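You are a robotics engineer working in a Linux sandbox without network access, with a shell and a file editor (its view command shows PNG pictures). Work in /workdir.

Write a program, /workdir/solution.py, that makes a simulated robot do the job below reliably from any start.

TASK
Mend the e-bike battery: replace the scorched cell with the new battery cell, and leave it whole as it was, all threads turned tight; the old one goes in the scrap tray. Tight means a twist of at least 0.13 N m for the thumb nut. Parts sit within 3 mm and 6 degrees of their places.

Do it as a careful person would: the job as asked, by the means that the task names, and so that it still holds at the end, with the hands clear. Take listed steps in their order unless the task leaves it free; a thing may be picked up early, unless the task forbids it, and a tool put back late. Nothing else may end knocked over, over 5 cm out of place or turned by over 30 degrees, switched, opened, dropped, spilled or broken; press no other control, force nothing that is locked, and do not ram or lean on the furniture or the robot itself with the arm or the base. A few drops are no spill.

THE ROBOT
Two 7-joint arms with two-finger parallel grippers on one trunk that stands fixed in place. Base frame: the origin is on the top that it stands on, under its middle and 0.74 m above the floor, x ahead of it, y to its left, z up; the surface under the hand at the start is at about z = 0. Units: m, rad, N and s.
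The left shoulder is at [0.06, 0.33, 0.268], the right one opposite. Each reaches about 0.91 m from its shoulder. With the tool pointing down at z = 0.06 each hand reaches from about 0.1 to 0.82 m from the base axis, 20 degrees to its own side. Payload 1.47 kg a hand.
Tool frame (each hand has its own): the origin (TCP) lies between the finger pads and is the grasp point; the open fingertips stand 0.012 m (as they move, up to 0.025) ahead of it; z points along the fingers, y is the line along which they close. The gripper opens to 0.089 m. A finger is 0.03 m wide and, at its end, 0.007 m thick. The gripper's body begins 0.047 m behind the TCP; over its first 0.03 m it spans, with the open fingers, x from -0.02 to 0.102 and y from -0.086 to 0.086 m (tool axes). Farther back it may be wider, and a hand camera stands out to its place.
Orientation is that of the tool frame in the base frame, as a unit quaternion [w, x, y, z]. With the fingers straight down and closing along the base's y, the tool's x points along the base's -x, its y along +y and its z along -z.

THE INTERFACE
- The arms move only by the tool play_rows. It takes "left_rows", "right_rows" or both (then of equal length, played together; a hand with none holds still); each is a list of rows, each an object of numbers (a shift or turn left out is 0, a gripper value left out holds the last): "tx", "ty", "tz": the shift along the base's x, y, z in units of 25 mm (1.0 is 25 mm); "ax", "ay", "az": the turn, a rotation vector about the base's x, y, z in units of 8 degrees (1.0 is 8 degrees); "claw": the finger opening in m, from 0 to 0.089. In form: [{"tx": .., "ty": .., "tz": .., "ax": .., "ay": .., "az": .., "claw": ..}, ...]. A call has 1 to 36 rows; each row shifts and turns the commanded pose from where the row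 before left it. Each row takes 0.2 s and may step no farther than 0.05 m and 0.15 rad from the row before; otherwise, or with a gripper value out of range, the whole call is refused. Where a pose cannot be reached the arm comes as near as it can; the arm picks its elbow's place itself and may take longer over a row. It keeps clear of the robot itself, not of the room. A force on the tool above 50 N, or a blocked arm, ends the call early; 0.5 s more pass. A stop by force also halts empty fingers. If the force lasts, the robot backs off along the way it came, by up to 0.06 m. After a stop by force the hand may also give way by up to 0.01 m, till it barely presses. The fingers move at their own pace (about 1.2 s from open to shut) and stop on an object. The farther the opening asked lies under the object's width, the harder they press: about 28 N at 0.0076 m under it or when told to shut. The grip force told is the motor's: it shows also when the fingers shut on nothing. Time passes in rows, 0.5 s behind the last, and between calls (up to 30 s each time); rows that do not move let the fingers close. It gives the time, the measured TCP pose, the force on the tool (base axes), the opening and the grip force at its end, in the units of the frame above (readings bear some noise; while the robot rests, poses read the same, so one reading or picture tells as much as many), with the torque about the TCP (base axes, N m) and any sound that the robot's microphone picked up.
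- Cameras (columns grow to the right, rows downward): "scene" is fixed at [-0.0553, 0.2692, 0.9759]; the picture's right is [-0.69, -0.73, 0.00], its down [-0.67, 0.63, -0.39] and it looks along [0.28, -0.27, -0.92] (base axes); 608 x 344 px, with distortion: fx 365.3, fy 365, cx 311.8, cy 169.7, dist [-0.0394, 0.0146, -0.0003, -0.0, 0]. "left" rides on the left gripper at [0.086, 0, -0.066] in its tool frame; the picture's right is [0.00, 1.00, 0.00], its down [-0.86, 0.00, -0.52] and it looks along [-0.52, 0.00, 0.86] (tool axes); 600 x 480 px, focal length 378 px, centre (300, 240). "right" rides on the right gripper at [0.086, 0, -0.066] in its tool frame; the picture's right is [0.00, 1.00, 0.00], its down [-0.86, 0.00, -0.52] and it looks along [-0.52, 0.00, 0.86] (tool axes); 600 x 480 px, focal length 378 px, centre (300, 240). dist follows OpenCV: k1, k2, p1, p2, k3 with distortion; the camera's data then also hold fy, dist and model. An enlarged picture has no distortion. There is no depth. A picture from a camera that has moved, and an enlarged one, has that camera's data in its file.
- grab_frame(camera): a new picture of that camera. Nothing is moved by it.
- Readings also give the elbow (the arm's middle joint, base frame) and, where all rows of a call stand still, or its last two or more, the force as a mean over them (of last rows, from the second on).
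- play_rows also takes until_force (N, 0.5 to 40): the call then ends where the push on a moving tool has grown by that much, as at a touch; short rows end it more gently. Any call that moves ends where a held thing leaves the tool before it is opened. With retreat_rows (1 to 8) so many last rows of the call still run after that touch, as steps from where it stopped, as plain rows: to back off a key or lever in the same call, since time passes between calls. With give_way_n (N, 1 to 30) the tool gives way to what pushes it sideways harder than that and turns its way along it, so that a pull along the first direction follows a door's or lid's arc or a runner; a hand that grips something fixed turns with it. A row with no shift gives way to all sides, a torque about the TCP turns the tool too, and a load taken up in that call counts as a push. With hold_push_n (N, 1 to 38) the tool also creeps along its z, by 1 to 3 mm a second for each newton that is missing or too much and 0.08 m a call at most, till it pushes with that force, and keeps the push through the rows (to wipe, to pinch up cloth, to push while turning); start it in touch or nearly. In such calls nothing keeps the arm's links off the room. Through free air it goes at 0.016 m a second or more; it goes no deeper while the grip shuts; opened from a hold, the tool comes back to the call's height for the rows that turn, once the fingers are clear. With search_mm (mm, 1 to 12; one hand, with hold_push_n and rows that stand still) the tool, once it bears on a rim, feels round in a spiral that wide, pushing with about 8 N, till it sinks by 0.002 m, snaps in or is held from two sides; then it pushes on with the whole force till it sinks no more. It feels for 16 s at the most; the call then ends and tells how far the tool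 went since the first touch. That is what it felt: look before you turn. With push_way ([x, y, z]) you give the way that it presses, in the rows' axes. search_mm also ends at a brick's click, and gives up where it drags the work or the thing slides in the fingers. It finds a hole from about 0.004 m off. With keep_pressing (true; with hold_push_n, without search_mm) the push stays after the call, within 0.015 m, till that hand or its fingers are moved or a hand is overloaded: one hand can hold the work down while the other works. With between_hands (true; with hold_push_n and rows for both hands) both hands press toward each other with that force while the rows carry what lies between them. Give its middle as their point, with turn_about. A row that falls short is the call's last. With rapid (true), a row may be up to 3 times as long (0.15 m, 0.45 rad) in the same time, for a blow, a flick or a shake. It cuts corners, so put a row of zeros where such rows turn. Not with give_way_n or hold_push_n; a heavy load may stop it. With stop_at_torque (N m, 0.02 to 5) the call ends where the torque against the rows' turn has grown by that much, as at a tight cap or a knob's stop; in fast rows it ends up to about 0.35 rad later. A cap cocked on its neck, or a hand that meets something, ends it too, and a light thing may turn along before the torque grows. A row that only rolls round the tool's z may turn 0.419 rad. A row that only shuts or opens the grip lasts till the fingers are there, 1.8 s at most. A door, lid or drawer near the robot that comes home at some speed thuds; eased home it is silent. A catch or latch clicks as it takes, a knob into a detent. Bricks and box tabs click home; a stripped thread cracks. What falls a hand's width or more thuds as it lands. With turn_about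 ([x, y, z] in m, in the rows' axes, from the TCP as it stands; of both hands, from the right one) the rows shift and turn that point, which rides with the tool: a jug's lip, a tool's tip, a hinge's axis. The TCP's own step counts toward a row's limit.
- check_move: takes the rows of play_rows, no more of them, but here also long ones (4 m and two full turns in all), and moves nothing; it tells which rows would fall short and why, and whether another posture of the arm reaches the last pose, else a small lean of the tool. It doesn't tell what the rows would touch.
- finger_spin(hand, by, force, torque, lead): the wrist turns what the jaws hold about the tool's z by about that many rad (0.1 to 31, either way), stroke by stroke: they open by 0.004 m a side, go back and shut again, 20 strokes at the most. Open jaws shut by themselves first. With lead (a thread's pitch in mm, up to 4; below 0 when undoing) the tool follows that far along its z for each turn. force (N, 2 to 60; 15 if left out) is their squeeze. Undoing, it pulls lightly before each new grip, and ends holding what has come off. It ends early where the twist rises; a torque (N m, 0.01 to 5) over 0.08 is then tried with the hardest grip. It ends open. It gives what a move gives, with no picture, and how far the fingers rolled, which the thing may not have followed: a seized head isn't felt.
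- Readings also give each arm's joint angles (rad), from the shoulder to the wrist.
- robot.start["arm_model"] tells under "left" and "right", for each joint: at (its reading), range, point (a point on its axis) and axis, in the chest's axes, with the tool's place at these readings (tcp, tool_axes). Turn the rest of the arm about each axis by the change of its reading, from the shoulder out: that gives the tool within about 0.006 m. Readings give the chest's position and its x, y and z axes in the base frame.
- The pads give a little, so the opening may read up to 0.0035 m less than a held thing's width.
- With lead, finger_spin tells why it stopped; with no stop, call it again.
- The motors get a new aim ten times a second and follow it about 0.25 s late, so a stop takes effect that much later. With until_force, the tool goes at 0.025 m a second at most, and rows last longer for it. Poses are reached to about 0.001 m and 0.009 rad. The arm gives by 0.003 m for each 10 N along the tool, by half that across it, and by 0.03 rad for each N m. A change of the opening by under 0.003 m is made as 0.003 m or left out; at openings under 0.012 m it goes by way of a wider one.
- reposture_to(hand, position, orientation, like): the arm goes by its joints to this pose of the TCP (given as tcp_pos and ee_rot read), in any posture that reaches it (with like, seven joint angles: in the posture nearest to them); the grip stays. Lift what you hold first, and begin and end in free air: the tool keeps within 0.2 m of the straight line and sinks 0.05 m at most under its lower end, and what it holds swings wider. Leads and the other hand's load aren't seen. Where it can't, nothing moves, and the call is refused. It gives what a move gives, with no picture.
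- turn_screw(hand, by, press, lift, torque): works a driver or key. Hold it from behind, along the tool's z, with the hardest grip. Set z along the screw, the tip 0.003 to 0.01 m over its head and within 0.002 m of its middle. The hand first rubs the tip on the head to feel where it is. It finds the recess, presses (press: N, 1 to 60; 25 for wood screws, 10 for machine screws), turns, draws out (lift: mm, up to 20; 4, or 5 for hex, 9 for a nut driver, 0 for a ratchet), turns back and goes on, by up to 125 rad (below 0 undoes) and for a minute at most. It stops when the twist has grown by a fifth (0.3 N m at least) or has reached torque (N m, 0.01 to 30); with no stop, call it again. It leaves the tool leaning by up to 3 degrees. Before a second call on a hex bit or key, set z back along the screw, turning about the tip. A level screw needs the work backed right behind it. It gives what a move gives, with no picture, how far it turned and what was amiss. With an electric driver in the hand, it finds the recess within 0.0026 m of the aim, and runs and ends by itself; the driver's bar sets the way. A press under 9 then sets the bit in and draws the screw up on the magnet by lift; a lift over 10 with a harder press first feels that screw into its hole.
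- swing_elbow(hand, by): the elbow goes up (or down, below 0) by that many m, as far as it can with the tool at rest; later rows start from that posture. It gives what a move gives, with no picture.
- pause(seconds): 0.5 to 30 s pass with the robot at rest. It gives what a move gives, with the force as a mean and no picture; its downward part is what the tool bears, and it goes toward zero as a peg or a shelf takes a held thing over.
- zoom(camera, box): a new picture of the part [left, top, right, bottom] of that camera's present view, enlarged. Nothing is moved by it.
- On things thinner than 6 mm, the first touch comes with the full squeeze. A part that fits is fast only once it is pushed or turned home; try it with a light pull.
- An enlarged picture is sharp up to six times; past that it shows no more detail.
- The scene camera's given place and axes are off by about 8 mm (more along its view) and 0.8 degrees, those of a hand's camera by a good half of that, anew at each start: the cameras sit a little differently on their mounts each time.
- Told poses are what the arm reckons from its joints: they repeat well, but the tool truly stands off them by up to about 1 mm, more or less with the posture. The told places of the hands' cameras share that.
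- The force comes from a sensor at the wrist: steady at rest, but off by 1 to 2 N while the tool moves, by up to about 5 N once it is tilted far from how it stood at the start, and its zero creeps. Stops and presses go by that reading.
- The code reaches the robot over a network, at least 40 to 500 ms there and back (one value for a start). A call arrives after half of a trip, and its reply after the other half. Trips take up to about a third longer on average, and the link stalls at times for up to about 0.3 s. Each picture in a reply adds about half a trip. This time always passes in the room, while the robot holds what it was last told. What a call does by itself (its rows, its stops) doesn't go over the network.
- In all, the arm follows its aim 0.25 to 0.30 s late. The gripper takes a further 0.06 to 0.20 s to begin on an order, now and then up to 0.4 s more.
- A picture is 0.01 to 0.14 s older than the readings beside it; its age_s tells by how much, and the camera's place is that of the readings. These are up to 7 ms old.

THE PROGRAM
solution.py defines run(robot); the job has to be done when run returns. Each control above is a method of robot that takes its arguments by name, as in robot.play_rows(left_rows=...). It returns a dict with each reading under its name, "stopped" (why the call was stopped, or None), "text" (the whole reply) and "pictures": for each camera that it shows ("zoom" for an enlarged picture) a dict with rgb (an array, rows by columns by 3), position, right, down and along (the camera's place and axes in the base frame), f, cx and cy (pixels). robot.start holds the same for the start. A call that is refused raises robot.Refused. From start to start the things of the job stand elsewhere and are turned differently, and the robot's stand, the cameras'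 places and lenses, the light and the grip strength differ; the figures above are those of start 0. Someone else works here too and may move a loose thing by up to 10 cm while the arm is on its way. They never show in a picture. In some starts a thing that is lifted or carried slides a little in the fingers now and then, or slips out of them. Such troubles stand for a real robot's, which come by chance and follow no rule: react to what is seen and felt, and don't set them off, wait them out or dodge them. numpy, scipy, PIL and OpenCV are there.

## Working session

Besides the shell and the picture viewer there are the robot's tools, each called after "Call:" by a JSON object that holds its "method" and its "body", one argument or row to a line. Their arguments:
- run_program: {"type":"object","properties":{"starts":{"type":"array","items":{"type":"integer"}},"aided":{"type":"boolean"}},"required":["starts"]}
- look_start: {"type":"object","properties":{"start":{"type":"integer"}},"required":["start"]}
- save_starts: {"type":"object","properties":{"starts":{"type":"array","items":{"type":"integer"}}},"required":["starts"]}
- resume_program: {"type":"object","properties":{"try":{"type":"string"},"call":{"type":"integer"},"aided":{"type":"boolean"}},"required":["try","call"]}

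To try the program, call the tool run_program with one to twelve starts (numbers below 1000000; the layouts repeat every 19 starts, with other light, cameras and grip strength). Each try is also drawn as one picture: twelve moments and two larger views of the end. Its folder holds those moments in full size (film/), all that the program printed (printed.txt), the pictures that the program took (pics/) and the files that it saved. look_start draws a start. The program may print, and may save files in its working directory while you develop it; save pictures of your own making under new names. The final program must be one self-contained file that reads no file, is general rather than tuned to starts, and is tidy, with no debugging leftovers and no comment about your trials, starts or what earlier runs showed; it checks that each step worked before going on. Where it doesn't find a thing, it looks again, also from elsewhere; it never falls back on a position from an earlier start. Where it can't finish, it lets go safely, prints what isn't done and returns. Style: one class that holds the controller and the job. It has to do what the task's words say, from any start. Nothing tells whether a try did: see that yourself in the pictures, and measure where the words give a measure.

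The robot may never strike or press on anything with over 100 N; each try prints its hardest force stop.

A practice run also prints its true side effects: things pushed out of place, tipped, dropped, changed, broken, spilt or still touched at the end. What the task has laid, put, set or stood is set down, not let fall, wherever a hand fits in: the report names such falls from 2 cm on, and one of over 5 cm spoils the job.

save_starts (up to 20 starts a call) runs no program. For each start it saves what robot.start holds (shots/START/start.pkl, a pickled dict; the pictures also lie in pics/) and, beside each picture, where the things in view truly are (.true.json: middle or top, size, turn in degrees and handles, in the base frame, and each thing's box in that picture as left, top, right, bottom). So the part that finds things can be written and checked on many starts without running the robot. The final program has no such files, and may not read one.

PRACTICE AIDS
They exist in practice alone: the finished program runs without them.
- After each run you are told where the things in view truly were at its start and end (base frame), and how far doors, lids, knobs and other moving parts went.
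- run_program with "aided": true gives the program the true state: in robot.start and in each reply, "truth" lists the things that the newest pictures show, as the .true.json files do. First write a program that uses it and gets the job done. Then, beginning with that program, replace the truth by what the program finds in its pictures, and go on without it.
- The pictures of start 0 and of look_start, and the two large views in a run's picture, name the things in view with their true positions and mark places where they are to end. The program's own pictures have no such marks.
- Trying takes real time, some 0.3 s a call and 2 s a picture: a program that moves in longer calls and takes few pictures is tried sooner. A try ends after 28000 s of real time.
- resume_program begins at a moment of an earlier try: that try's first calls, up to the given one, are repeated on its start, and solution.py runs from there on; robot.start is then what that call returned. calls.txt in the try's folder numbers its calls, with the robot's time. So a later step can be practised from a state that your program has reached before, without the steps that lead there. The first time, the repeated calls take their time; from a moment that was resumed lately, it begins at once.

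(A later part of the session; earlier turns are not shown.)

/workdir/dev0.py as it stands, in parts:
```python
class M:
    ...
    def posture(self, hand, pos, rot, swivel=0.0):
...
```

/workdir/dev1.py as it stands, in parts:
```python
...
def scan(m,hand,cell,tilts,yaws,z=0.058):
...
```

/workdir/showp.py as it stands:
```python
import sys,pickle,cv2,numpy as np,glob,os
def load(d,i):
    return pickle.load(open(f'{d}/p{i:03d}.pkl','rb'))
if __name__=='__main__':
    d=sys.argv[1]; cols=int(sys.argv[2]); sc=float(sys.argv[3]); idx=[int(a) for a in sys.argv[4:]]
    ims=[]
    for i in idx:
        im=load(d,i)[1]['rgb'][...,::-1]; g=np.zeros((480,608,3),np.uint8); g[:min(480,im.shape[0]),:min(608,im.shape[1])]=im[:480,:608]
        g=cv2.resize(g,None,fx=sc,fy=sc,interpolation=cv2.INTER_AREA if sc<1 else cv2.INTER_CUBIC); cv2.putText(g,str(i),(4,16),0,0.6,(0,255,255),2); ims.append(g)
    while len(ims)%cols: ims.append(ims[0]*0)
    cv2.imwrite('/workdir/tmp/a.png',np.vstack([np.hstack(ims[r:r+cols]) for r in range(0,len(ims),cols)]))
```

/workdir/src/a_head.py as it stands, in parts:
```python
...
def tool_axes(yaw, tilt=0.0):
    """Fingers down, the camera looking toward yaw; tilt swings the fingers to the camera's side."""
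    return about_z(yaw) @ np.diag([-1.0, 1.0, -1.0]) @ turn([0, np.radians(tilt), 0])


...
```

```bash
cd /workdir; python3 - <<'EOF'
import re,numpy as np
for f,s0 in (('runs/018_start9/scan.txt',0.016),):
  tab={}
  for l in open(f):
    h,t,y,n=l.split()[:4]; t=int(t); y=int(y)
    m=re.search(r'row (\d+): ([^;]*); short by ([\d.]+) m and ([\d.]+)',l)
    if m and m.group(1)!=n: v='  --'
    else:
        d=float(m.group(3)) if m else 0
        a=np.radians(abs(t)); v='%4.0f'%(1000*((0.0235-s0-d)*np.sin(a)+0.015*np.cos(a)))
    tab.setdefault((h,t),[]).append('%d:%s'%(y,v))
  for k,v in tab.items(): print(k,'  '.join(v))
EOF
cat > t6.py <<'EOF'
import pickle,numpy as np,types,solution as s
st=pickle.load(open('shots/9/start.pkl','rb'))
m=s.M(types.SimpleNamespace(start=st))
for tilt in (0,-10,-15,-20,-25,-30,-40):
    for z in (0.027,0.076):
        ok=[r for r in np.arange(0.06,0.3,0.005) if m.posture('right',np.array([0.06+r,-0.33,z]),s.tool_axes(-180,tilt)) is not None]
        print(tilt,z,min(ok), np.round(m.posture('right',np.array([0.06+min(ok),-0.33,z]),s.tool_axes(-180,tilt)),2))
for z in (0.027,0.114,0.16,0.2,0.25,0.3,0.36):
    print(z,max(r for r in np.arange(0.5,0.8,0.005) if m.posture('right',np.array([0.06+r,-0.33,z]),s.tool_axes(-180,0)) is not None))
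EOF
python3 t6.py
```

```text
('left', -55) 140:   2  155:   9  170:   7  185:   2  200:  -6  215: -14  230: -22
('left', -42) 140:   3  155:   8  170:   7  185:   1  200:  -5  215: -11  230: -15
('left', -30) 140:   3  155:   9  170:   7  185:   1  200:  -3  215:  -4
('left', 45) -90: -18  -75: -13  45: -15  60: -22  75:  --
('left', 75) -90: -26  -75: -14  -60:  -7  -45:  -0  -30:   7  -15:  11  0:   2  15:  -3  30: -11  45: -20  60: -34  75: -53
('right', 20) -120:  --  -105:  --  -90:  --  -75:  --  -60:  --  -45:  --  -30:  --  -15:  --
('right', 35) -120:  --  -105:  --  -90: -10  -75:  -7  -60:  -4  -45:   2  -30:   7  -15:  11
('right', 50) -120:  --  -105: -31  -90: -19  -75: -14  -60:  -6  -45:   1  -30:   8  -15:  10
('right', 65) -120:  --  -105: -39  -90: -27  -75: -15  -60:  -7  -45:   1  -30:   8  -15:  10
('right', -35) 105:  -7  120:  -4  135:   2  150:   7  165:  11  180:  --  195:  --
('right', -20) 105:  --  120:   3  135:   4  150:   8  165:  11  180:   5  195:  --
0 0.027 0.22500000000000014 [-0.   -0.36  0.    3.11  0.    0.39 -0.  ]
0 0.076 0.21500000000000014 [-0.   -0.69  0.    3.11  0.    0.73 -0.  ]
-10 0.027 0.1800000000000001 [-0.   -0.42  0.    3.11  0.    0.63 -0.  ]
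-10 0.076 0.1700000000000001 [-0.   -0.74  0.    3.1  -0.    0.96 -0.  ]
-15 0.027 0.1600000000000001 [-0.   -0.42  0.    3.1  -0.    0.73 -0.  ]
-15 0.076 0.14500000000000007 [-0.   -0.77  0.    3.1  -0.    1.07 -0.  ]
-20 0.027 0.13500000000000006 [-0.   -0.43  0.    3.11 -0.    0.82 -0.  ]
-20 0.076 0.12500000000000006 [-0.   -0.75  0.    3.09 -0.    1.14 -0.  ]
-25 0.027 0.11500000000000005 [-0.   -0.41  0.    3.1  -0.    0.89 -0.  ]
-25 0.076 0.10000000000000003 [-0.   -0.76  0.    3.11 -0.    1.23 -0.  ]
-30 0.027 0.09500000000000003 [-0.   -0.37  0.    3.09 -0.    0.94 -0.  ]
-30 0.076 0.08000000000000002 [-0.   -0.72  0.    3.1  -0.    1.29 -0.  ]
-40 0.027 0.06 [-0.   -0.25  0.    3.07 -0.    1.02 -0.  ]
-40 0.076 0.06 [-0.   -0.53  0.    3.05 -0.    1.32 -0.  ]
0.027 0.7250000000000002
0.114 0.7150000000000002
0.16 0.7100000000000002
0.2 0.6950000000000002
0.25 0.6800000000000002
0.3 0.6600000000000001
0.36 0.6250000000000001
```

```bash
cd /workdir; ls; ls src runs shots | head -80; cat src/a_head.py; cat dev0.py
```

```text
__pycache__
dev0.py
dev1.py
explib.py
geo.py
log.txt
mont.py
pics
runs
shots
showp.py
showq.py
solution.py
src
start0
t1.py
t2.py
t3.py
t4.py
t5.py
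t6.py
tmp
topv.py
runs:
002_start1
003_start0
004_start0
005_start1
005_start13
005_start19
005_start2
005_start20
005_start3
005_start38
005_start39
005_start4
005_start5
005_start6
005_start7
006_start3
007_start3
008_start3
009_start3
010_start3
011_start3
012_start3
013_start3
014_start3
015_start115
015_start119
015_start121
015_start127
016_start0
016_start11
016_start13
016_start4
016_start5
016_start6
016_start7
016_start9
017_start11
017_start9
018_start11
018_start9

shots:
0
1
10
11
12
13
14
15
16
17
18
2
3
4
5
6
7
8
9

src:
a_head.py
"""Mend the e-bike battery: swap its scorched cell for the new one and close it up again."""
import itertools

import cv2
import numpy as np
from scipy import ndimage
from scipy.optimize import least_squares

UP = np.array([0.0, 0.0, 1.0])


def turn(vector):
    """Rotation matrix of a rotation vector."""
    return cv2.Rodrigues(np.asarray(vector, float))[0]


def turn_vector(matrix):
    """Rotation vector of a rotation matrix."""
    w, x, y, z = quaternion(matrix)
    size = np.linalg.norm([x, y, z])
    return np.array([x, y, z]) * (2 * np.arctan2(size, w) / size if size > 1e-12 else 2.0)


def quaternion(matrix):
    """Unit quaternion [w, x, y, z] of a rotation matrix, with w >= 0."""
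    (a, b, c), (d, e, f), (g, h, i) = matrix
    table = np.array([[1 + a + e + i, h - f, c - g, d - b], [h - f, 1 + a - e - i, b + d, c + g],
                      [c - g, b + d, 1 - a + e - i, f + h], [d - b, c + g, f + h, 1 - a - e + i]])
    q = table[np.argmax(np.diag(table))]
    return q / np.linalg.norm(q) * (1 if q[0] >= 0 else -1)


def rotation(q):
    """Rotation matrix of a quaternion [w, x, y, z]."""
    size = np.linalg.norm(q[1:])
    return turn(np.array(q[1:]) * (2 * np.arctan2(size, q[0]) / max(size, 1e-12)))


def about_z(degrees):
    return turn(UP * np.radians(degrees))


def tool_axes(yaw, tilt=0.0):
    """Fingers down, the camera looking toward yaw; tilt swings the fingers to the camera's side."""
    return about_z(yaw) @ np.diag([-1.0, 1.0, -1.0]) @ turn([0, np.radians(tilt), 0])


def wrap(degrees, span=360):
    return (degrees + span / 2) % span - span / 2


def bearing(vector):
    return np.degrees(np.arctan2(vector[1], vector[0]))


def at_height(point, z):
    return np.array([point[0], point[1], z], float)


class M:
    LENS_PLACE = {'left': np.array([0.0864, 0.0, -0.0669]), 'right': np.array([0.0864, 0.0, -0.0663])}
    def __init__(self, robot):
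        self.robot = robot; self.state = robot.start; self.log=open('log.txt','w')
        self.arms = {}; self.aim = {}
        chest = np.array(robot.start['chest position'])
        for hand in ('left', 'right'):
            m = robot.start['arm_model'][hand]
            axis = np.array(m['axis'])
            self.arms[hand] = dict(at=np.array(m['at']), range=np.array(m['range']), point=np.array(m['point']) + chest,
                                   axis=axis / np.linalg.norm(axis, axis=1)[:, None], tcp=np.array(m['tcp']) + chest,
                                   axes=rotation(quaternion(np.array(m['tool_axes']).T)))
            self.aim[hand] = self.measured(hand)
    def say(self,*a): print(*a,file=self.log,flush=True)
    def call(self, name, **a):
        r = getattr(self.robot, name)(**a)
        if 'left_tcp_pos' in r: self.state = r
        return r
    def measured(self, hand):
        return np.array(self.state[hand + '_tcp_pos']), rotation(self.state[hand + '_ee_rot'])
    def forward(self, hand, q):
        arm = self.arms[hand]; rot, shift, points, axes = np.eye(3), np.zeros(3), [], []
        for point, axis, angle in zip(arm['point'], arm['axis'], q - arm['at']):
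            points.append(rot @ point + shift); axes.append(rot @ axis)
            step = turn(axis * angle)
            shift, rot = shift + rot @ (point - step @ point), rot @ step
        return rot @ arm['tcp'] + shift, rot @ arm['axes'], np.array(points), np.array(axes)
    def posture(self, hand, pos, rot, swivel=0.0):
        arm = self.arms[hand]; sign = np.sign(arm['axis'][0, 2])
        heading = np.radians(bearing(pos - 0.27 * rot[:, 2] - arm['point'][0]))
        q = np.array([sign * heading, 0.1, swivel, 1.9, 0.0, 1.3, 0.0])
        _, start, _, axes = self.forward(hand, q)
        q[6] = np.clip(turn_vector(rot @ start.T) @ axes[6], -2.8, 2.8)
        for _ in range(60):
            tcp, now, points, axes = self.forward(hand, q)
            error = np.r_[pos - tcp, 0.3 * turn_vector(rot @ now.T)]
            if np.linalg.norm(error) < 2e-4: return q
            jac = np.vstack([np.cross(axes, tcp - points).T, 0.3 * axes.T]); jac[:, 2] = 0
            step = jac.T @ np.linalg.solve(jac @ jac.T + 1e-4 * np.eye(6), error)
            q = np.clip(q + step * min(1, 0.4 / np.abs(step).max()), arm['range'][:, 0] + 0.05, arm['range'][:, 1] - 0.05)
        return None
    def brief(self,hand,tag):
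        L=self.state; self.say(tag,'t',L['time_s'],hand,L[hand+'_tcp_pos'],'w',L[hand+'_grip_width'],'F',L[hand+'_force'],'J',L[hand+'_joint angles'],'elb',L[hand+'_elbow'],L['stopped'] or '')
    def repost(self,hand,pos,yaw,tilt=0,like=None):
        rot=tool_axes(yaw,tilt); q=self.posture(hand,pos,rot) if like is None else np.array(like)
        if q is None: self.say('no posture',hand,pos,yaw,tilt); return False
        try: self.call('reposture_to',hand=hand,position=[float(v) for v in pos],orientation=quaternion(rot).tolist(),like=q.tolist())
        except self.robot.Refused as e: self.say('refused',hand,pos,e); return False
        self.aim[hand]=(np.array(pos,float),rot); self.brief(hand,'repost like %s'%np.round(q,2)); return True
    def angles(self,hand,pos,rot):
        yaw=bearing(rot[:,1])-90
        mid=bearing(pos-0.27*rot[:,2]-self.arms[hand]['point'][0])-180
        local=tool_axes(yaw).T@rot
        return mid+wrap(yaw-mid),np.degrees(np.arctan2(local[0,2],local[2,2]))
    def rows(self,hand,pos,rot,step=0.035,spin=0.13):
        p0,r0=self.aim[hand]; a0=np.array(self.angles(hand,p0,r0)); a1=np.array(self.angles(hand,pos,rot))
        n=max(1,int(np.ceil(max(np.linalg.norm(pos-p0)/step,np.radians(np.linalg.norm(a1-a0))/spin))))
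        rows=[]
        for k in range(1,n+1):
            r1=tool_axes(*(a0+(a1-a0)*k/n))
            rows.append(dict(zip(('tx','ty','tz','ax','ay','az'),np.r_[(pos-p0)/n/0.025,np.degrees(turn_vector(r1@r0.T))/8].tolist()))); r0=r1
        return rows
    def move(self,hand,pos,yaw,tilt=0,step=0.035,claw=None,**k):
        pos=np.array(pos,float); rot=tool_axes(yaw,tilt); rows=self.rows(hand,pos,rot,step)
        if claw is not None: rows[0]['claw']=claw
        for i in range(0,len(rows),36):
            r=self.call('play_rows',**{hand+'_rows':rows[i:i+36]},**k)
            if r['stopped']: break
        mp,mr=self.measured(hand); short=np.linalg.norm(mp-pos)>0.004 or np.linalg.norm(turn_vector(mr@rot.T))>0.03
        if short: self.say('SHORT',[l for l in r['text'].split('\n') if not l.startswith(('left_','right_','chest','head'))])
        self.aim[hand]=self.measured(hand) if r['stopped'] or short else (pos,rot)
        self.brief(hand,'move %s %.0f %.0f'%(np.round(pos,4),yaw,tilt)); return r
    def claw(self,hand,w,**k):
        r=self.call('play_rows',**{hand+'_rows':[{'claw':w}]},**k); self.brief(hand,'claw'); return r
    def pic(self,hand,tag):
        import pickle
        r=self.call('grab_frame',camera=hand); p=dict(r['pictures'][hand]); self.n=getattr(self,'n',0)+1
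        p.update(hand=hand,tag=tag,width=self.state[hand+'_grip_width'],truth=r.get('truth'),state={k:v for k,v in self.state.items() if k not in('pictures','text','truth','arm_model')})
        pickle.dump(p,open('q%03d_%s.pkl'%(self.n,tag),'wb'))
    def look(self,hand,x,y,z,tilt,tag='survey',first=False):
        base=self.arms[hand]['point'][0]; pos=np.array([x,y,z]); yaw=bearing(pos-base)-180
        if self.posture(hand,pos,tool_axes(yaw,tilt)) is None: self.say('unreachable',hand,pos,tilt); return
        if first: self.repost(hand,pos,yaw,tilt)
        else: self.move(hand,pos,yaw,tilt,step=0.045)
        self.pic(hand,tag)

def park(m,bulge,ymax):
    j1=-np.radians(wrap(bulge+90)); j1=np.clip(j1,-2.8,2.8)
    for az in range(60,-20,-5):
        j3=np.radians(wrap(-az-np.degrees(j1)))
        q=np.array([j1,0,j3,1.1,0,1.5,0]); p,R,pts,_=m.forward('left',q)
        if p[1]<ymax and abs(j3)<2.85: break
    m.say('park',np.round(q,2),np.round(p,3))
    m.call('reposture_to',hand='left',position=p.tolist(),orientation=quaternion(R).tolist(),like=q.tolist()); m.aim['left']=(p,R); m.brief('left','parked')
def run0(robot):
    m=M(robot)
    T={t['name']:t for t in robot.start['truth']}
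    c=np.array(T['battery cover']['centre'])*[1,1,0]
    m.pic('left','start'); m.pic('right','start')
    m.look('right',0.38,-0.30,0.36,0,first=True)
    m.look('left',0.38,0.33,0.36,0,first=True)
    m.look('left',0.27,0.10,0.36,0)
    m.look('left',0.42,0.20,0.36,25)
    m.look('left',c[0]+0.25,c[1]+0.30,0.36,25)
    m.look('left',0.27,c[1]+0.44,0.36,0)
    az=np.degrees(np.arcsin((c[1]+0.44-0.33)/0.42)); pos=np.array([0.06+0.42*np.cos(np.radians(az)),c[1]+0.44,0.52])
    m.move('left',pos,az-180,15)
    q=m.posture('left',pos,tool_axes(az-180,15)); m.say('park q',q)
    m.look('right',c[0]+0.25,-0.38,0.36,25)
    m.look('right',c[0]+0.27,-0.15,0.36,25)
    m.look('right',c[0]+0.22,0.05,0.36,25)
    m.look('right',c[0]+0.05,c[1]+0.04,0.36,25)
    m.look('right',0.22,0.02,0.36,0)
    m.look('right',0.27,-0.12,0.36,0)
    H='right'
    m.move(H,c+[0,-0.06,0.20],-90); m.pic(H,'cover')
    m.move(H,c+[0,0.10,0.20],-90); m.pic(H,'cover')
    m.move(H,c+[0,0,0.20],-90); m.pic(H,'cover')
    m.move(H,c+[0,0,0.125],-90); m.move(H,c+[0,0,0.084],-90,step=0.005,until_force=4)
    m.claw(H,0.0,give_way_n=2); m.say(m.state['text'][-300:]); m.aim[H]=m.measured(H); m.pic(H,'held')
    r=m.move(H,c+[0,0,0.19],-90,step=0.015); m.pic(H,'held')
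    if r['stopped']: m.claw(H,0.089); return
    s=c+[0.22,-0.5,0]
    if m.move(H,c+[0,-0.33,0.19],-90,step=0.025)['stopped']: return
    if m.move(H,s+[0,0,0.19],-180,step=0.025)['stopped']: return
    m.pic(H,'held')
    m.move(H,s+[0,0,0.085],-180,step=0.02); m.move(H,s+[0,0,0.06],-180,step=0.003,until_force=4); m.claw(H,0.089)
    m.move(H,s+[0,0,0.186],-180); m.move(H,s+[-0.06,0,0.186],-180); m.pic(H,'coverdown'); m.move(H,s+[0.10,0,0.186],-180); m.pic(H,'coverdown')
    m.move(H,c+[0,-0.33,0.19],-90)
    for w in (0.089,0.07,0.045,0.02): m.claw(H,w); m.pic(H,'fingers')
    m.claw(H,0.06)
    for dy in (-0.137,0,0.137):
        m.move(H,c+[0,dy,0.16],-90); m.pic(H,'bar')
        if dy<0:
            m.move(H,c+[0,dy,0.16],-10); m.pic(H,'bar')
            m.move(H,c+[0,dy,0.16],-170); m.pic(H,'bar')
    m.move(H,c+[0,0.137,0.125],-90,claw=0.034); m.pic(H,'bar')
    for y in (0,-180,-230):
        r=m.call('check_move',right_rows=m.rows(H,c+[0,0.137,0.114],tool_axes(y),1,3)); m.say('check',y,{k:v for k,v in r.items() if k not in('pictures','truth')})
    m.move(H,c+[0,0.137,0.16],-90)
    m.move(H,c+[0,-0.137,0.2],-90)
    m.call('grab_frame',camera='scene')
```

```bash
cd /workdir; cat dev1.py; cat showq.py; cat explib.py; cat geo.py; cat shots/0/pics/*scene*.true.json | head -80
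```

```text
def goq(m,q):
    q=np.array(q,float); p,R,pts,_=m.forward('left',q)
    m.say('park',np.round(q,2),np.round(p,3))
    try: r=m.call('reposture_to',hand='left',position=p.tolist(),orientation=quaternion(R).tolist(),like=q.tolist()); m.aim['left']=(p,R); m.brief('left','parked'); m.say('parktext',[l for l in r['text'].split('\n') if not l.startswith(('left_','right_','chest','head'))])
    except m.robot.Refused as e: m.say('park refused',e)
def scan(m,hand,cell,tilts,yaws,z=0.058):
    m.say('SCAN           '+''.join('%4d'%y for y in yaws))
    for tilt in tilts:
        line=''
        for yaw in yaws:
            R=tool_axes(yaw,tilt); p=at_height(cell,z)-0.016*R[:,2]
            qs=[m.posture(hand,p,R,s) for s in (0,0.5,-0.5)]
            if all(q is None for q in qs): line+='  . '; continue
            rows=m.rows(hand,p+[0,0,0.0]-0.07*R[:,2]+[0,0,0.15],R,1,1.0); a=m.aim[hand]; m.aim[hand]=(p-0.07*R[:,2]+[0,0,0.15],R); rows+=m.rows(hand,p-0.07*R[:,2],R,1); m.aim[hand]=(p-0.07*R[:,2],R); rows+=m.rows(hand,p,R,1); m.aim[hand]=a
            try: t=m.call('check_move',**{hand+'_rows':rows})['text']
            except m.robot.Refused as e: t=str(e); m.say(t)
            line+=' OK ' if 'every row' in t else ' alt' if 'another posture of the arm reaches' in t else ' oth' if 'other arm' in t else ' bod' if 'body' in t else ' ?? '
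            print(hand,tilt,yaw,len(rows),t,file=open('scan.txt','a'))
        m.say('SCAN',hand,'%4d'%tilt,line)
def run(robot):
    m=M(robot)
    T={t['name']:t for t in robot.start['truth']}
    c=np.array(T['battery cover']['centre'])*[1,1,0]
    cell=np.array(T['battery cell']['centre'])
    m.look('right',0.38,-0.30,0.36,0,first=True)
    m.look('left',0.38,0.33,0.36,0,first=True)
    m.claw('left',0.04); m.claw('right',0.04)
    if c[0]>0.2:
        scan(m,'left',cell,(-55,-42,-30),range(140,240,15))
        scan(m,'left',cell,(45,60,75),range(-90,80,15))
    goq(m,[-0.6,0,0,1.4,0,1.75,0])
    goq(m,[1.75,0,-2.35,0.9,0,2.25,0])
    if m.state['left_joint angles'][0]<1: goq(m,[-0.6,0,0,1.7,0,1.45,0]); goq(m,[1.75,-0.1,-2.35,0.9,0,2.25,0])
    m.look('right',0.3,0.0,0.3,0)
    if c[0]>0.2:
        scan(m,'right',cell,(20,35,50,65),range(-120,-10,15))
        scan(m,'right',cell,(-35,-20),range(105,200,15))
    H='right'
    m.move(H,c+[0,0.0,0.17],-200)
    for z in (0.114,0.15):
      line=''
      for y in range(-300,61,20):
        t=m.call('check_move',right_rows=m.rows(H,c+[0,0.137,z],tool_axes(y),1,1))['text']
        line+=' %d:%s'%(y,'OK' if 'every row' in t else 'oth' if 'other arm' in t else 'x')
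      m.say('NUT',z,line)
    m.call('grab_frame',camera='scene')
import sys,pickle,cv2,numpy as np,glob,os
def loadq(d,pat='*'):
    return [pickle.load(open(f,'rb')) for f in sorted(glob.glob(f'{d}/q*_{pat}.pkl'))]
def mont(ims,cols,sc,out='/workdir/tmp/a.png',labels=None):
    o=[]
    for i,im in enumerate(ims):
        g=cv2.resize(np.ascontiguousarray(im),None,fx=sc,fy=sc,interpolation=cv2.INTER_AREA if sc<1 else cv2.INTER_CUBIC)
        if g.ndim==2: g=cv2.cvtColor(g,cv2.COLOR_GRAY2BGR)
        cv2.putText(g,str(labels[i] if labels else i),(4,16),0,0.55,(0,255,255),2); o.append(g)
    while len(o)%cols: o.append(o[0]*0)
    cv2.imwrite(out,np.vstack([np.hstack(o[r:r+cols]) for r in range(0,len(o),cols)]))
if __name__=='__main__':
    P=loadq(sys.argv[1],sys.argv[2]); idx=[int(a) for a in sys.argv[5:]] or range(len(P))
    mont([P[i]['rgb'][...,::-1] for i in idx],int(sys.argv[3]),float(sys.argv[4]),labels=list(idx))
import numpy as np, cv2, json, os
from scipy.spatial.transform import Rotation as Rot

def q2R(q): return Rot.from_quat([q[1],q[2],q[3],q[0]]).as_matrix()
def R2q(R):
    x,y,z,w=Rot.from_matrix(R).as_quat(); return [w,x,y,z]
DOWN=np.diag([-1.,1,-1])
def down(yaw_deg=0,tilt_deg=0):
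    return Rot.from_euler('z',yaw_deg,degrees=True).as_matrix()@DOWN@Rot.from_euler('y',tilt_deg,degrees=True).as_matrix()

class X:
    def __init__(s,robot):
        s.r=robot; s.last=robot.start; s.log=open('log.txt','w'); s.n=0
    def pos(s,h): return np.array(s.last[h+'_tcp_pos'])
    def rot(s,h): return q2R(s.last[h+'_ee_rot'])
    def call(s,name,**k):
        rep=getattr(s.r,name)(**k)
        if 'left_tcp_pos' in rep: s.last=rep
        return rep
    def brief(s,h,tag=''):
        L=s.last
        print(tag,'t',L['time_s'],h,L[h+'_tcp_pos'],L[h+'_ee_rot'],'F',L[h+'_force'],'M',L[h+'_moment'],'w',L[h+'_grip_width'],L[h+'_grip_force'],'stop',L['stopped'],'J',L[h+'_joint angles'],file=s.log,flush=True)
    def rows(s,h,p=None,R=None,claw=None,step=0.03,rstep=0.12):
        p0,R0=s.pos(h),s.rot(h)
        d=np.zeros(3) if p is None else np.array(p)-p0
        w=np.zeros(3) if R is None else Rot.from_matrix(R@R0.T).as_rotvec()
        n=max(1,int(np.ceil(max(np.linalg.norm(d)/step,np.linalg.norm(w)/rstep))))
        row=dict(zip(('tx','ty','tz','ax','ay','az'),map(float,np.r_[d/n/0.025,np.degrees(w)/n/8])))
        if claw is not None: row['claw']=claw
        return [dict(row) for _ in range(n)]
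    def move(s,h,p=None,R=None,claw=None,step=0.03,rstep=0.12,**k):
        rows=s.rows(h,p,R,claw,step,rstep)
        for i in range(0,len(rows),36):
            rep=s.call('play_rows',**{h+'_rows':rows[i:i+36]},**k)
            if rep['stopped']: break
        s.brief(h,'move')
        return rep
    def claw(s,h,w):
        rep=s.call('play_rows',**{h+'_rows':[{'claw':w}]}); s.brief(h,'claw'); return rep
    def pic(s,cam):
        return s.keep(cam,s.call('grab_frame',camera=cam)['pictures'][cam])
    def zoom(s,cam,box):
        return s.keep(cam,s.call('zoom',camera=cam,box=[int(b) for b in box])['pictures']['zoom'])
    def keep(s,cam,p):
        import pickle
        pickle.dump((cam,p,{k:v for k,v in s.last.items() if k not in('pictures','text')}),open(f'p{s.n:03d}.pkl','wb')); s.n+=1
        return p
    def say(s,*a): print(*a,file=s.log,flush=True)

class Kin:
    def __init__(s,start,h):
        m=start['arm_model'][h]; c=np.array(start['chest position'])
        s.at=np.array(m['at']); s.rng=np.array(m['range']); s.pt=np.array(m['point'])+c; s.ax=np.array(m['axis']); s.ax/=np.linalg.norm(s.ax,axis=1)[:,None]
        s.tcp=np.array(m['tcp'])+c; s.R0=Rot.from_matrix(np.array(m['tool_axes']).T).as_matrix()
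    def fk(s,q):
        R=np.eye(3); t=np.zeros(3); pts=[];axs=[]
        for i in range(7):
            pts.append(R@s.pt[i]+t); axs.append(R@s.ax[i])
            Ri=Rot.from_rotvec(s.ax[i]*(q[i]-s.at[i])).as_matrix()
            t=t+R@(s.pt[i]-Ri@s.pt[i]); R=R@Ri
        return R@s.tcp+t,R@s.R0,np.array(pts),np.array(axs)
    def ik(s,p,R,q0,fix=None,iters=100):
        q=np.array(q0,float)
        for _ in range(iters):
            t,Rr,pts,axs=s.fk(q)
            e=np.r_[p-t,Rot.from_matrix(R@Rr.T).as_rotvec()*0.3]
            if np.linalg.norm(e)<1e-5: return q
            J=np.vstack([np.cross(axs,t-pts).T,axs.T*0.3])
            if fix is not None: J[:,fix]=0
            d=J.T@np.linalg.solve(J@J.T+1e-4*np.eye(6),e)
            q=np.clip(q+d*min(1,0.3/np.abs(d).max()),s.rng[:,0],s.rng[:,1])
        return None

MOUNT_P=np.array([0.0864,0,-0.0663]); _s,_c=0.5169,0.85605
MOUNT_R=np.array([[0,-_c,-_s],[1,0,0],[0,-_s,_c]])
def toolpose(p):
    C=Rot.from_matrix(np.stack([p['right'],p['down'],p['along']],1)).as_matrix()
    R=C@MOUNT_R.T
    return p['position']-R@MOUNT_P,R
class Y(X):
    def __init__(s,robot):
        super().__init__(robot); s.cmd={h:(X.pos(s,h),X.rot(s,h)) for h in('left','right')}
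    def pos(s,h): return s.cmd[h][0].copy()
    def rot(s,h): return s.cmd[h][1].copy()
    def sync(s,h,pic=True):
        s.cmd[h]=toolpose(s.call('grab_frame',camera=h)['pictures'][h]) if pic else (X.pos(s,h),X.rot(s,h))
    def move(s,h,p=None,R=None,claw=None,step=0.03,rstep=0.12,**k):
        rep=super().move(h,p,R,claw,step,rstep,**k)
        if rep['stopped'] or 'hold_push_n' in k or 'give_way_n' in k: s.sync(h,False)
        else: s.cmd[h]=(s.pos(h) if p is None else np.array(p,float), s.rot(h) if R is None else R)
        return rep
    def err(s,h,tag=''):
        p,R=toolpose(s.pic(h)); s.say(tag,'pic',s.n-1,'cmd',np.round(s.pos(h)*1000,2),'err mm',np.round((p-s.pos(h))*1000,2),'mrad',np.round(Rot.from_matrix(R@s.rot(h).T).as_rotvec()*1000,1),'read err',np.round((X.pos(s,h)-p)*1000,2))
    def short(s,rep,h='right'):
        s.say('\n'.join(l for l in rep['text'].split('\n') if not l.startswith(('left_' if h=='right' else 'right_','chest'))))
    def repost(s,h,p,R,like):
        rep=s.call('reposture_to',hand=h,position=[float(v) for v in p],orientation=[float(v) for v in R2q(R)],like=[float(v) for v in like])
        s.cmd[h]=(np.array(p,float),R); s.brief(h,'repost'); return rep
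from showp import load
from explib import *
from scipy.optimize import least_squares
np.set_printoptions(precision=2,suppress=True,linewidth=200)
def pose(p,dl):
    C=Rot.from_matrix(np.stack([p['right'],p['down'],p['along']],1)).as_matrix()
    return p['position']+C@dl[:3], C@Rot.from_rotvec(dl[3:]).as_matrix()
def proj(p,dl,P):
    o,C=pose(p,dl); c=(np.asarray(P)-o)@C
    return np.stack([p['f']*c[...,0]/c[...,2]+p['cx']-0.5,p['f']*c[...,1]/c[...,2]+p['cy']-0.5],-1)
def ray(p,dl,uv):
    o,C=pose(p,dl); uv=np.atleast_2d(uv)
    return o,np.c_[(uv[:,0]+0.5-p['cx'])/p['f'],(uv[:,1]+0.5-p['cy'])/p['f'],np.ones(len(uv))]@C.T
def onplane(p,dl,uv,axis,val):
    o,r=ray(p,dl,uv); return o+r*((val-o[axis])/r[:,axis])[:,None]
def rect(p,dl,org,eu,ev,ur,vr,res=0.0002,grid=0.005):
    us=np.arange(ur[0],ur[1],res); vs=np.arange(vr[0],vr[1],res)
    P=np.array(org)+us[None,:,None]*np.array(eu)+vs[:,None,None]*np.array(ev)
    uv=proj(p,dl,P).astype(np.float32)
    im=cv2.remap(p['rgb'][...,::-1].copy(),uv[...,0],uv[...,1],cv2.INTER_CUBIC)
    if grid:
        for u in np.arange(np.ceil(ur[0]/grid),ur[1]/grid):
            j=int(round((u*grid-ur[0])/res))
            if j<im.shape[1]:
                im[::5,j]=(255,255,0)
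                if u%2==0: cv2.putText(im,'%d'%round(u*grid*1000),(j+1,10),0,0.35,(255,255,255),1)
        for u in np.arange(np.ceil(vr[0]/grid),vr[1]/grid):
            j=int(round((u*grid-vr[0])/res))
            if j<im.shape[0]:
                im[j,::5]=(255,255,0)
                if u%2==0: cv2.putText(im,'%d'%round(u*grid*1000),(0,j-1),0,0.35,(255,255,255),1)
    return im
{"time_s": 0.0, "things": [{"name": "battery cell", "centre": [0.003, 0.233, 0.035], "size": [0.021, 0.021, 0.07], "yaw": -59.0, "tilt": 0, "foot_top_z": [0.0, 0.07], "box": [301, 294, 310, 305]}, {"name": "battery cover", "centre": [0.225, 0.08, 0.06], "size": [0.316, 0.056, 0.092], "yaw": -90.0, "tilt": 0, "foot_top_z": [0.014, 0.106], "box": [234, 143, 338, 245]}, {"name": "pack scrap", "top": [0.175, -0.213, 0.004], "size": [0.104, 0.079], "yaw": -69.0}, {"name": "battery leaflet", "centre": [0.472, 0.137, 0.133], "size": [0.42, 0.193, 0.265], "yaw": -101.0, "tilt": 0, "foot_top_z": [0.0, 0.265], "box": [122, 52, 297, 221]}, {"name": "cell block", "centre": [0.225, 0.41, 0.011], "size": [0.224, 0.096, 0.022], "yaw": -90.0, "tilt": 0, "foot_top_z": [0.0, 0.022], "box": [147, 241, 242, 334]}, {"name": "scrap tray", "centre": [0.175, -0.213, 0.013], "size": [0.11, 0.085, 0.026], "yaw": -69.0, "tilt": 0, "foot_top_z": [0.0, 0.026], "box": [354, 124, 393, 166]}]}
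```

View /workdir/start0/pics/000_scene.png

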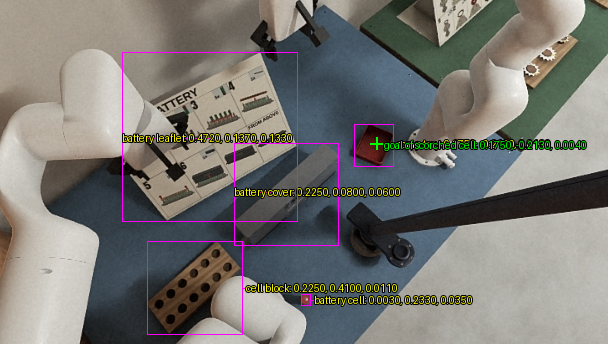

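```bash
cd /workdir; ls runs/015_start119; python showq.py runs/015_start119 '*' 6 0.45; python - <<'E'
import pickle
s=pickle.load(open('shots/0/start.pkl','rb'))
print({k:(v if k not in('pictures','text') else '...') for k,v in s.items()})
print({k:{a:(b if a!='rgb' else b.shape) for a,b in v.items()} for k,v in s['pictures'].items()})
E
```

```text
calls.txt
film
film.png
log.txt
pics
printed.txt
q001_start.pkl
q002_start.pkl
q003_survey.pkl
q004_survey.pkl
q005_survey.pkl
q006_survey.pkl
q007_survey.pkl
q008_survey.pkl
q009_survey.pkl
q010_survey.pkl
q011_survey.pkl
q012_survey.pkl
q013_survey.pkl
q014_survey.pkl
q015_cover.pkl
q016_cover.pkl
q017_cover.pkl
q018_held.pkl
q019_held.pkl
q020_held.pkl
q021_coverdown.pkl
q022_coverdown.pkl
q023_fingers.pkl
q024_fingers.pkl
q025_fingers.pkl
q026_fingers.pkl
q027_bar.pkl
q028_bar.pkl
q029_bar.pkl
q030_bar.pkl
q031_bar.pkl
q032_bar.pkl
solution.py
{'stopped': None, 'text': '...', 'time_s': 0.0, 'left_tcp_pos': [0.3824, 0.2605, 0.315], 'left_ee_rot': [0.0, -0.001, 1.0, 0.0], 'left_force': [0.0, 0.0, 0.0], 'left_moment': [0.0, 0.0, 0.0], 'left_grip_width': 0.0888, 'left_grip_force': 0.0, 'left_joint angles': [1.299, -0.791, -0.747, 2.234, -0.504, 1.548, -2.407], 'left_elbow': [0.0451, 0.5141, 0.501], 'right_tcp_pos': [0.3818, -0.0871, 0.3774], 'right_ee_rot': [0.0, -0.001, 1.0, -0.001], 'right_force': [0.0, 0.0, 0.0], 'right_moment': [0.0, 0.0, 0.0], 'right_grip_width': 0.0888, 'right_grip_force': 0.1, 'right_joint angles': [0.794, -0.244, -0.124, 1.866, -0.031, 1.518, -2.468], 'right_elbow': [0.0509, -0.3491, 0.5649], 'chest position': [0.0, -0.0001, 0.2679], 'chest axes': [[1.0, 0.0004, 0.0], [-0.0004, 1.0, 0.0], [0.0, 0.0, 1.0]], 'pictures': '...', 'arm_model': {'left': {'at': [1.29905, -0.79098, -0.74648, 2.23437, -0.5037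, 1.54881, -2.40663], 'range': [[-3.05433, 3.05433], [-2.02458, 2.05949], [-3.05433, 3.05433], [-0.05236, 3.15905], [-3.05433, 3.05433], [-1.65806, 3.10669], [-3.05433, 3.05433]], 'point': [[0.06, 0.33, 0.0], [0.06, 0.33, 0.0], [0.0041, 0.5307, 0.2061], [0.0457, 0.5141, 0.2335], [0.326, 0.3115, 0.2938], [0.326, 0.3115, 0.2938], [0.3824, 0.2605, 0.1968]], 'axis': [[0.0, 0.0, -1.0], [0.9633, 0.2685, 0.0], [0.1909, -0.6849, -0.7032], [0.5789, 0.657, -0.4828], [-0.7421, 0.67, 0.0219], [0.6701, 0.7422, -0.0003], [0.0001, 0.0002, 1.0]], 'slides': [False, False, False, False, False, False, False], 'tcp': [0.3824, 0.2605, 0.047], 'tool_axes': [[-1.0, -0.0005, 0.0001], [-0.0005, 1.0, -0.0002], [-0.0001, -0.0002, -1.0]]}, 'right': {'at': [0.79378, -0.24365, -0.12444, 1.86558, -0.03054, 1.51896, -2.46824], 'range': [[-3.05433, 3.05433], [-2.02458, 2.05949], [-3.05433, 3.05433], [-0.05236, 3.15905], [-3.05433, 3.05433], [-1.65806, 3.10669], [-3.05433, 3.05433]], 'point': [[0.06, -0.33, 0.0], [0.06, -0.33, 0.0], [0.0104, -0.3804, 0.2844], [0.0505, -0.3489, 0.2969], [0.3223, -0.1346, 0.3562], [0.3223, -0.1346, 0.3562], [0.3816, -0.0872, 0.2591]], 'axis': [[0.0, 0.0, 1.0], [-0.713, 0.7011, 0.0], [-0.1692, -0.172, 0.9705], [-0.6231, 0.7816, 0.0299], [0.7799, 0.6237, -0.0528], [-0.6246, 0.7809, -0.0006], [-0.0004, -0.0011, -1.0]], 'slides': [False, False, False, False, False, False, False], 'tcp': [0.3815, -0.0874, 0.1093], 'tool_axes': [[-1.0, -0.0013, 0.0004], [-0.0013, 1.0, -0.0011], [-0.0004, -0.0011, -1.0]]}}}
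{'scene': {'position': array([-0.0553,  0.2692,  0.9759]), 'right': array([-0.6881, -0.7256,  0.    ]), 'down': array([-0.6675,  0.633 , -0.3921]), 'along': array([ 0.2845, -0.2698, -0.9199]), 'f': 365.3, 'cx': 311.8, 'cy': 169.7, 'fy': 365.0, 'dist': array([-0.0394,  0.0146, -0.0003, -0.    ,  0.    ]), 'model': 'radial', 'age_s': 0.05, 'rgb': (344, 608, 3)}, 'right': {'position': array([ 0.2952, -0.0875,  0.4435]), 'right': array([-0.0013,  1.    , -0.0014]), 'down': array([0.8561, 0.0019, 0.5168]), 'along': array([ 5.168e-01, -6.000e-04, -8.561e-01]), 'f': 378.0, 'cx': 300.0, 'cy': 240.0, 'age_s': 0.04, 'rgb': (480, 600, 3)}, 'left': {'position': array([0.2966, 0.261 , 0.3822]), 'right': array([-5.e-04,  1.e+00, -7.e-04]), 'down': array([8.561e-01, 8.000e-04, 5.168e-01]), 'along': array([ 5.168e-01, -3.000e-04, -8.561e-01]), 'f': 378.0, 'cx': 300.0, 'cy': 240.0, 'age_s': 0.052, 'rgb': (480, 600, 3)}}
```

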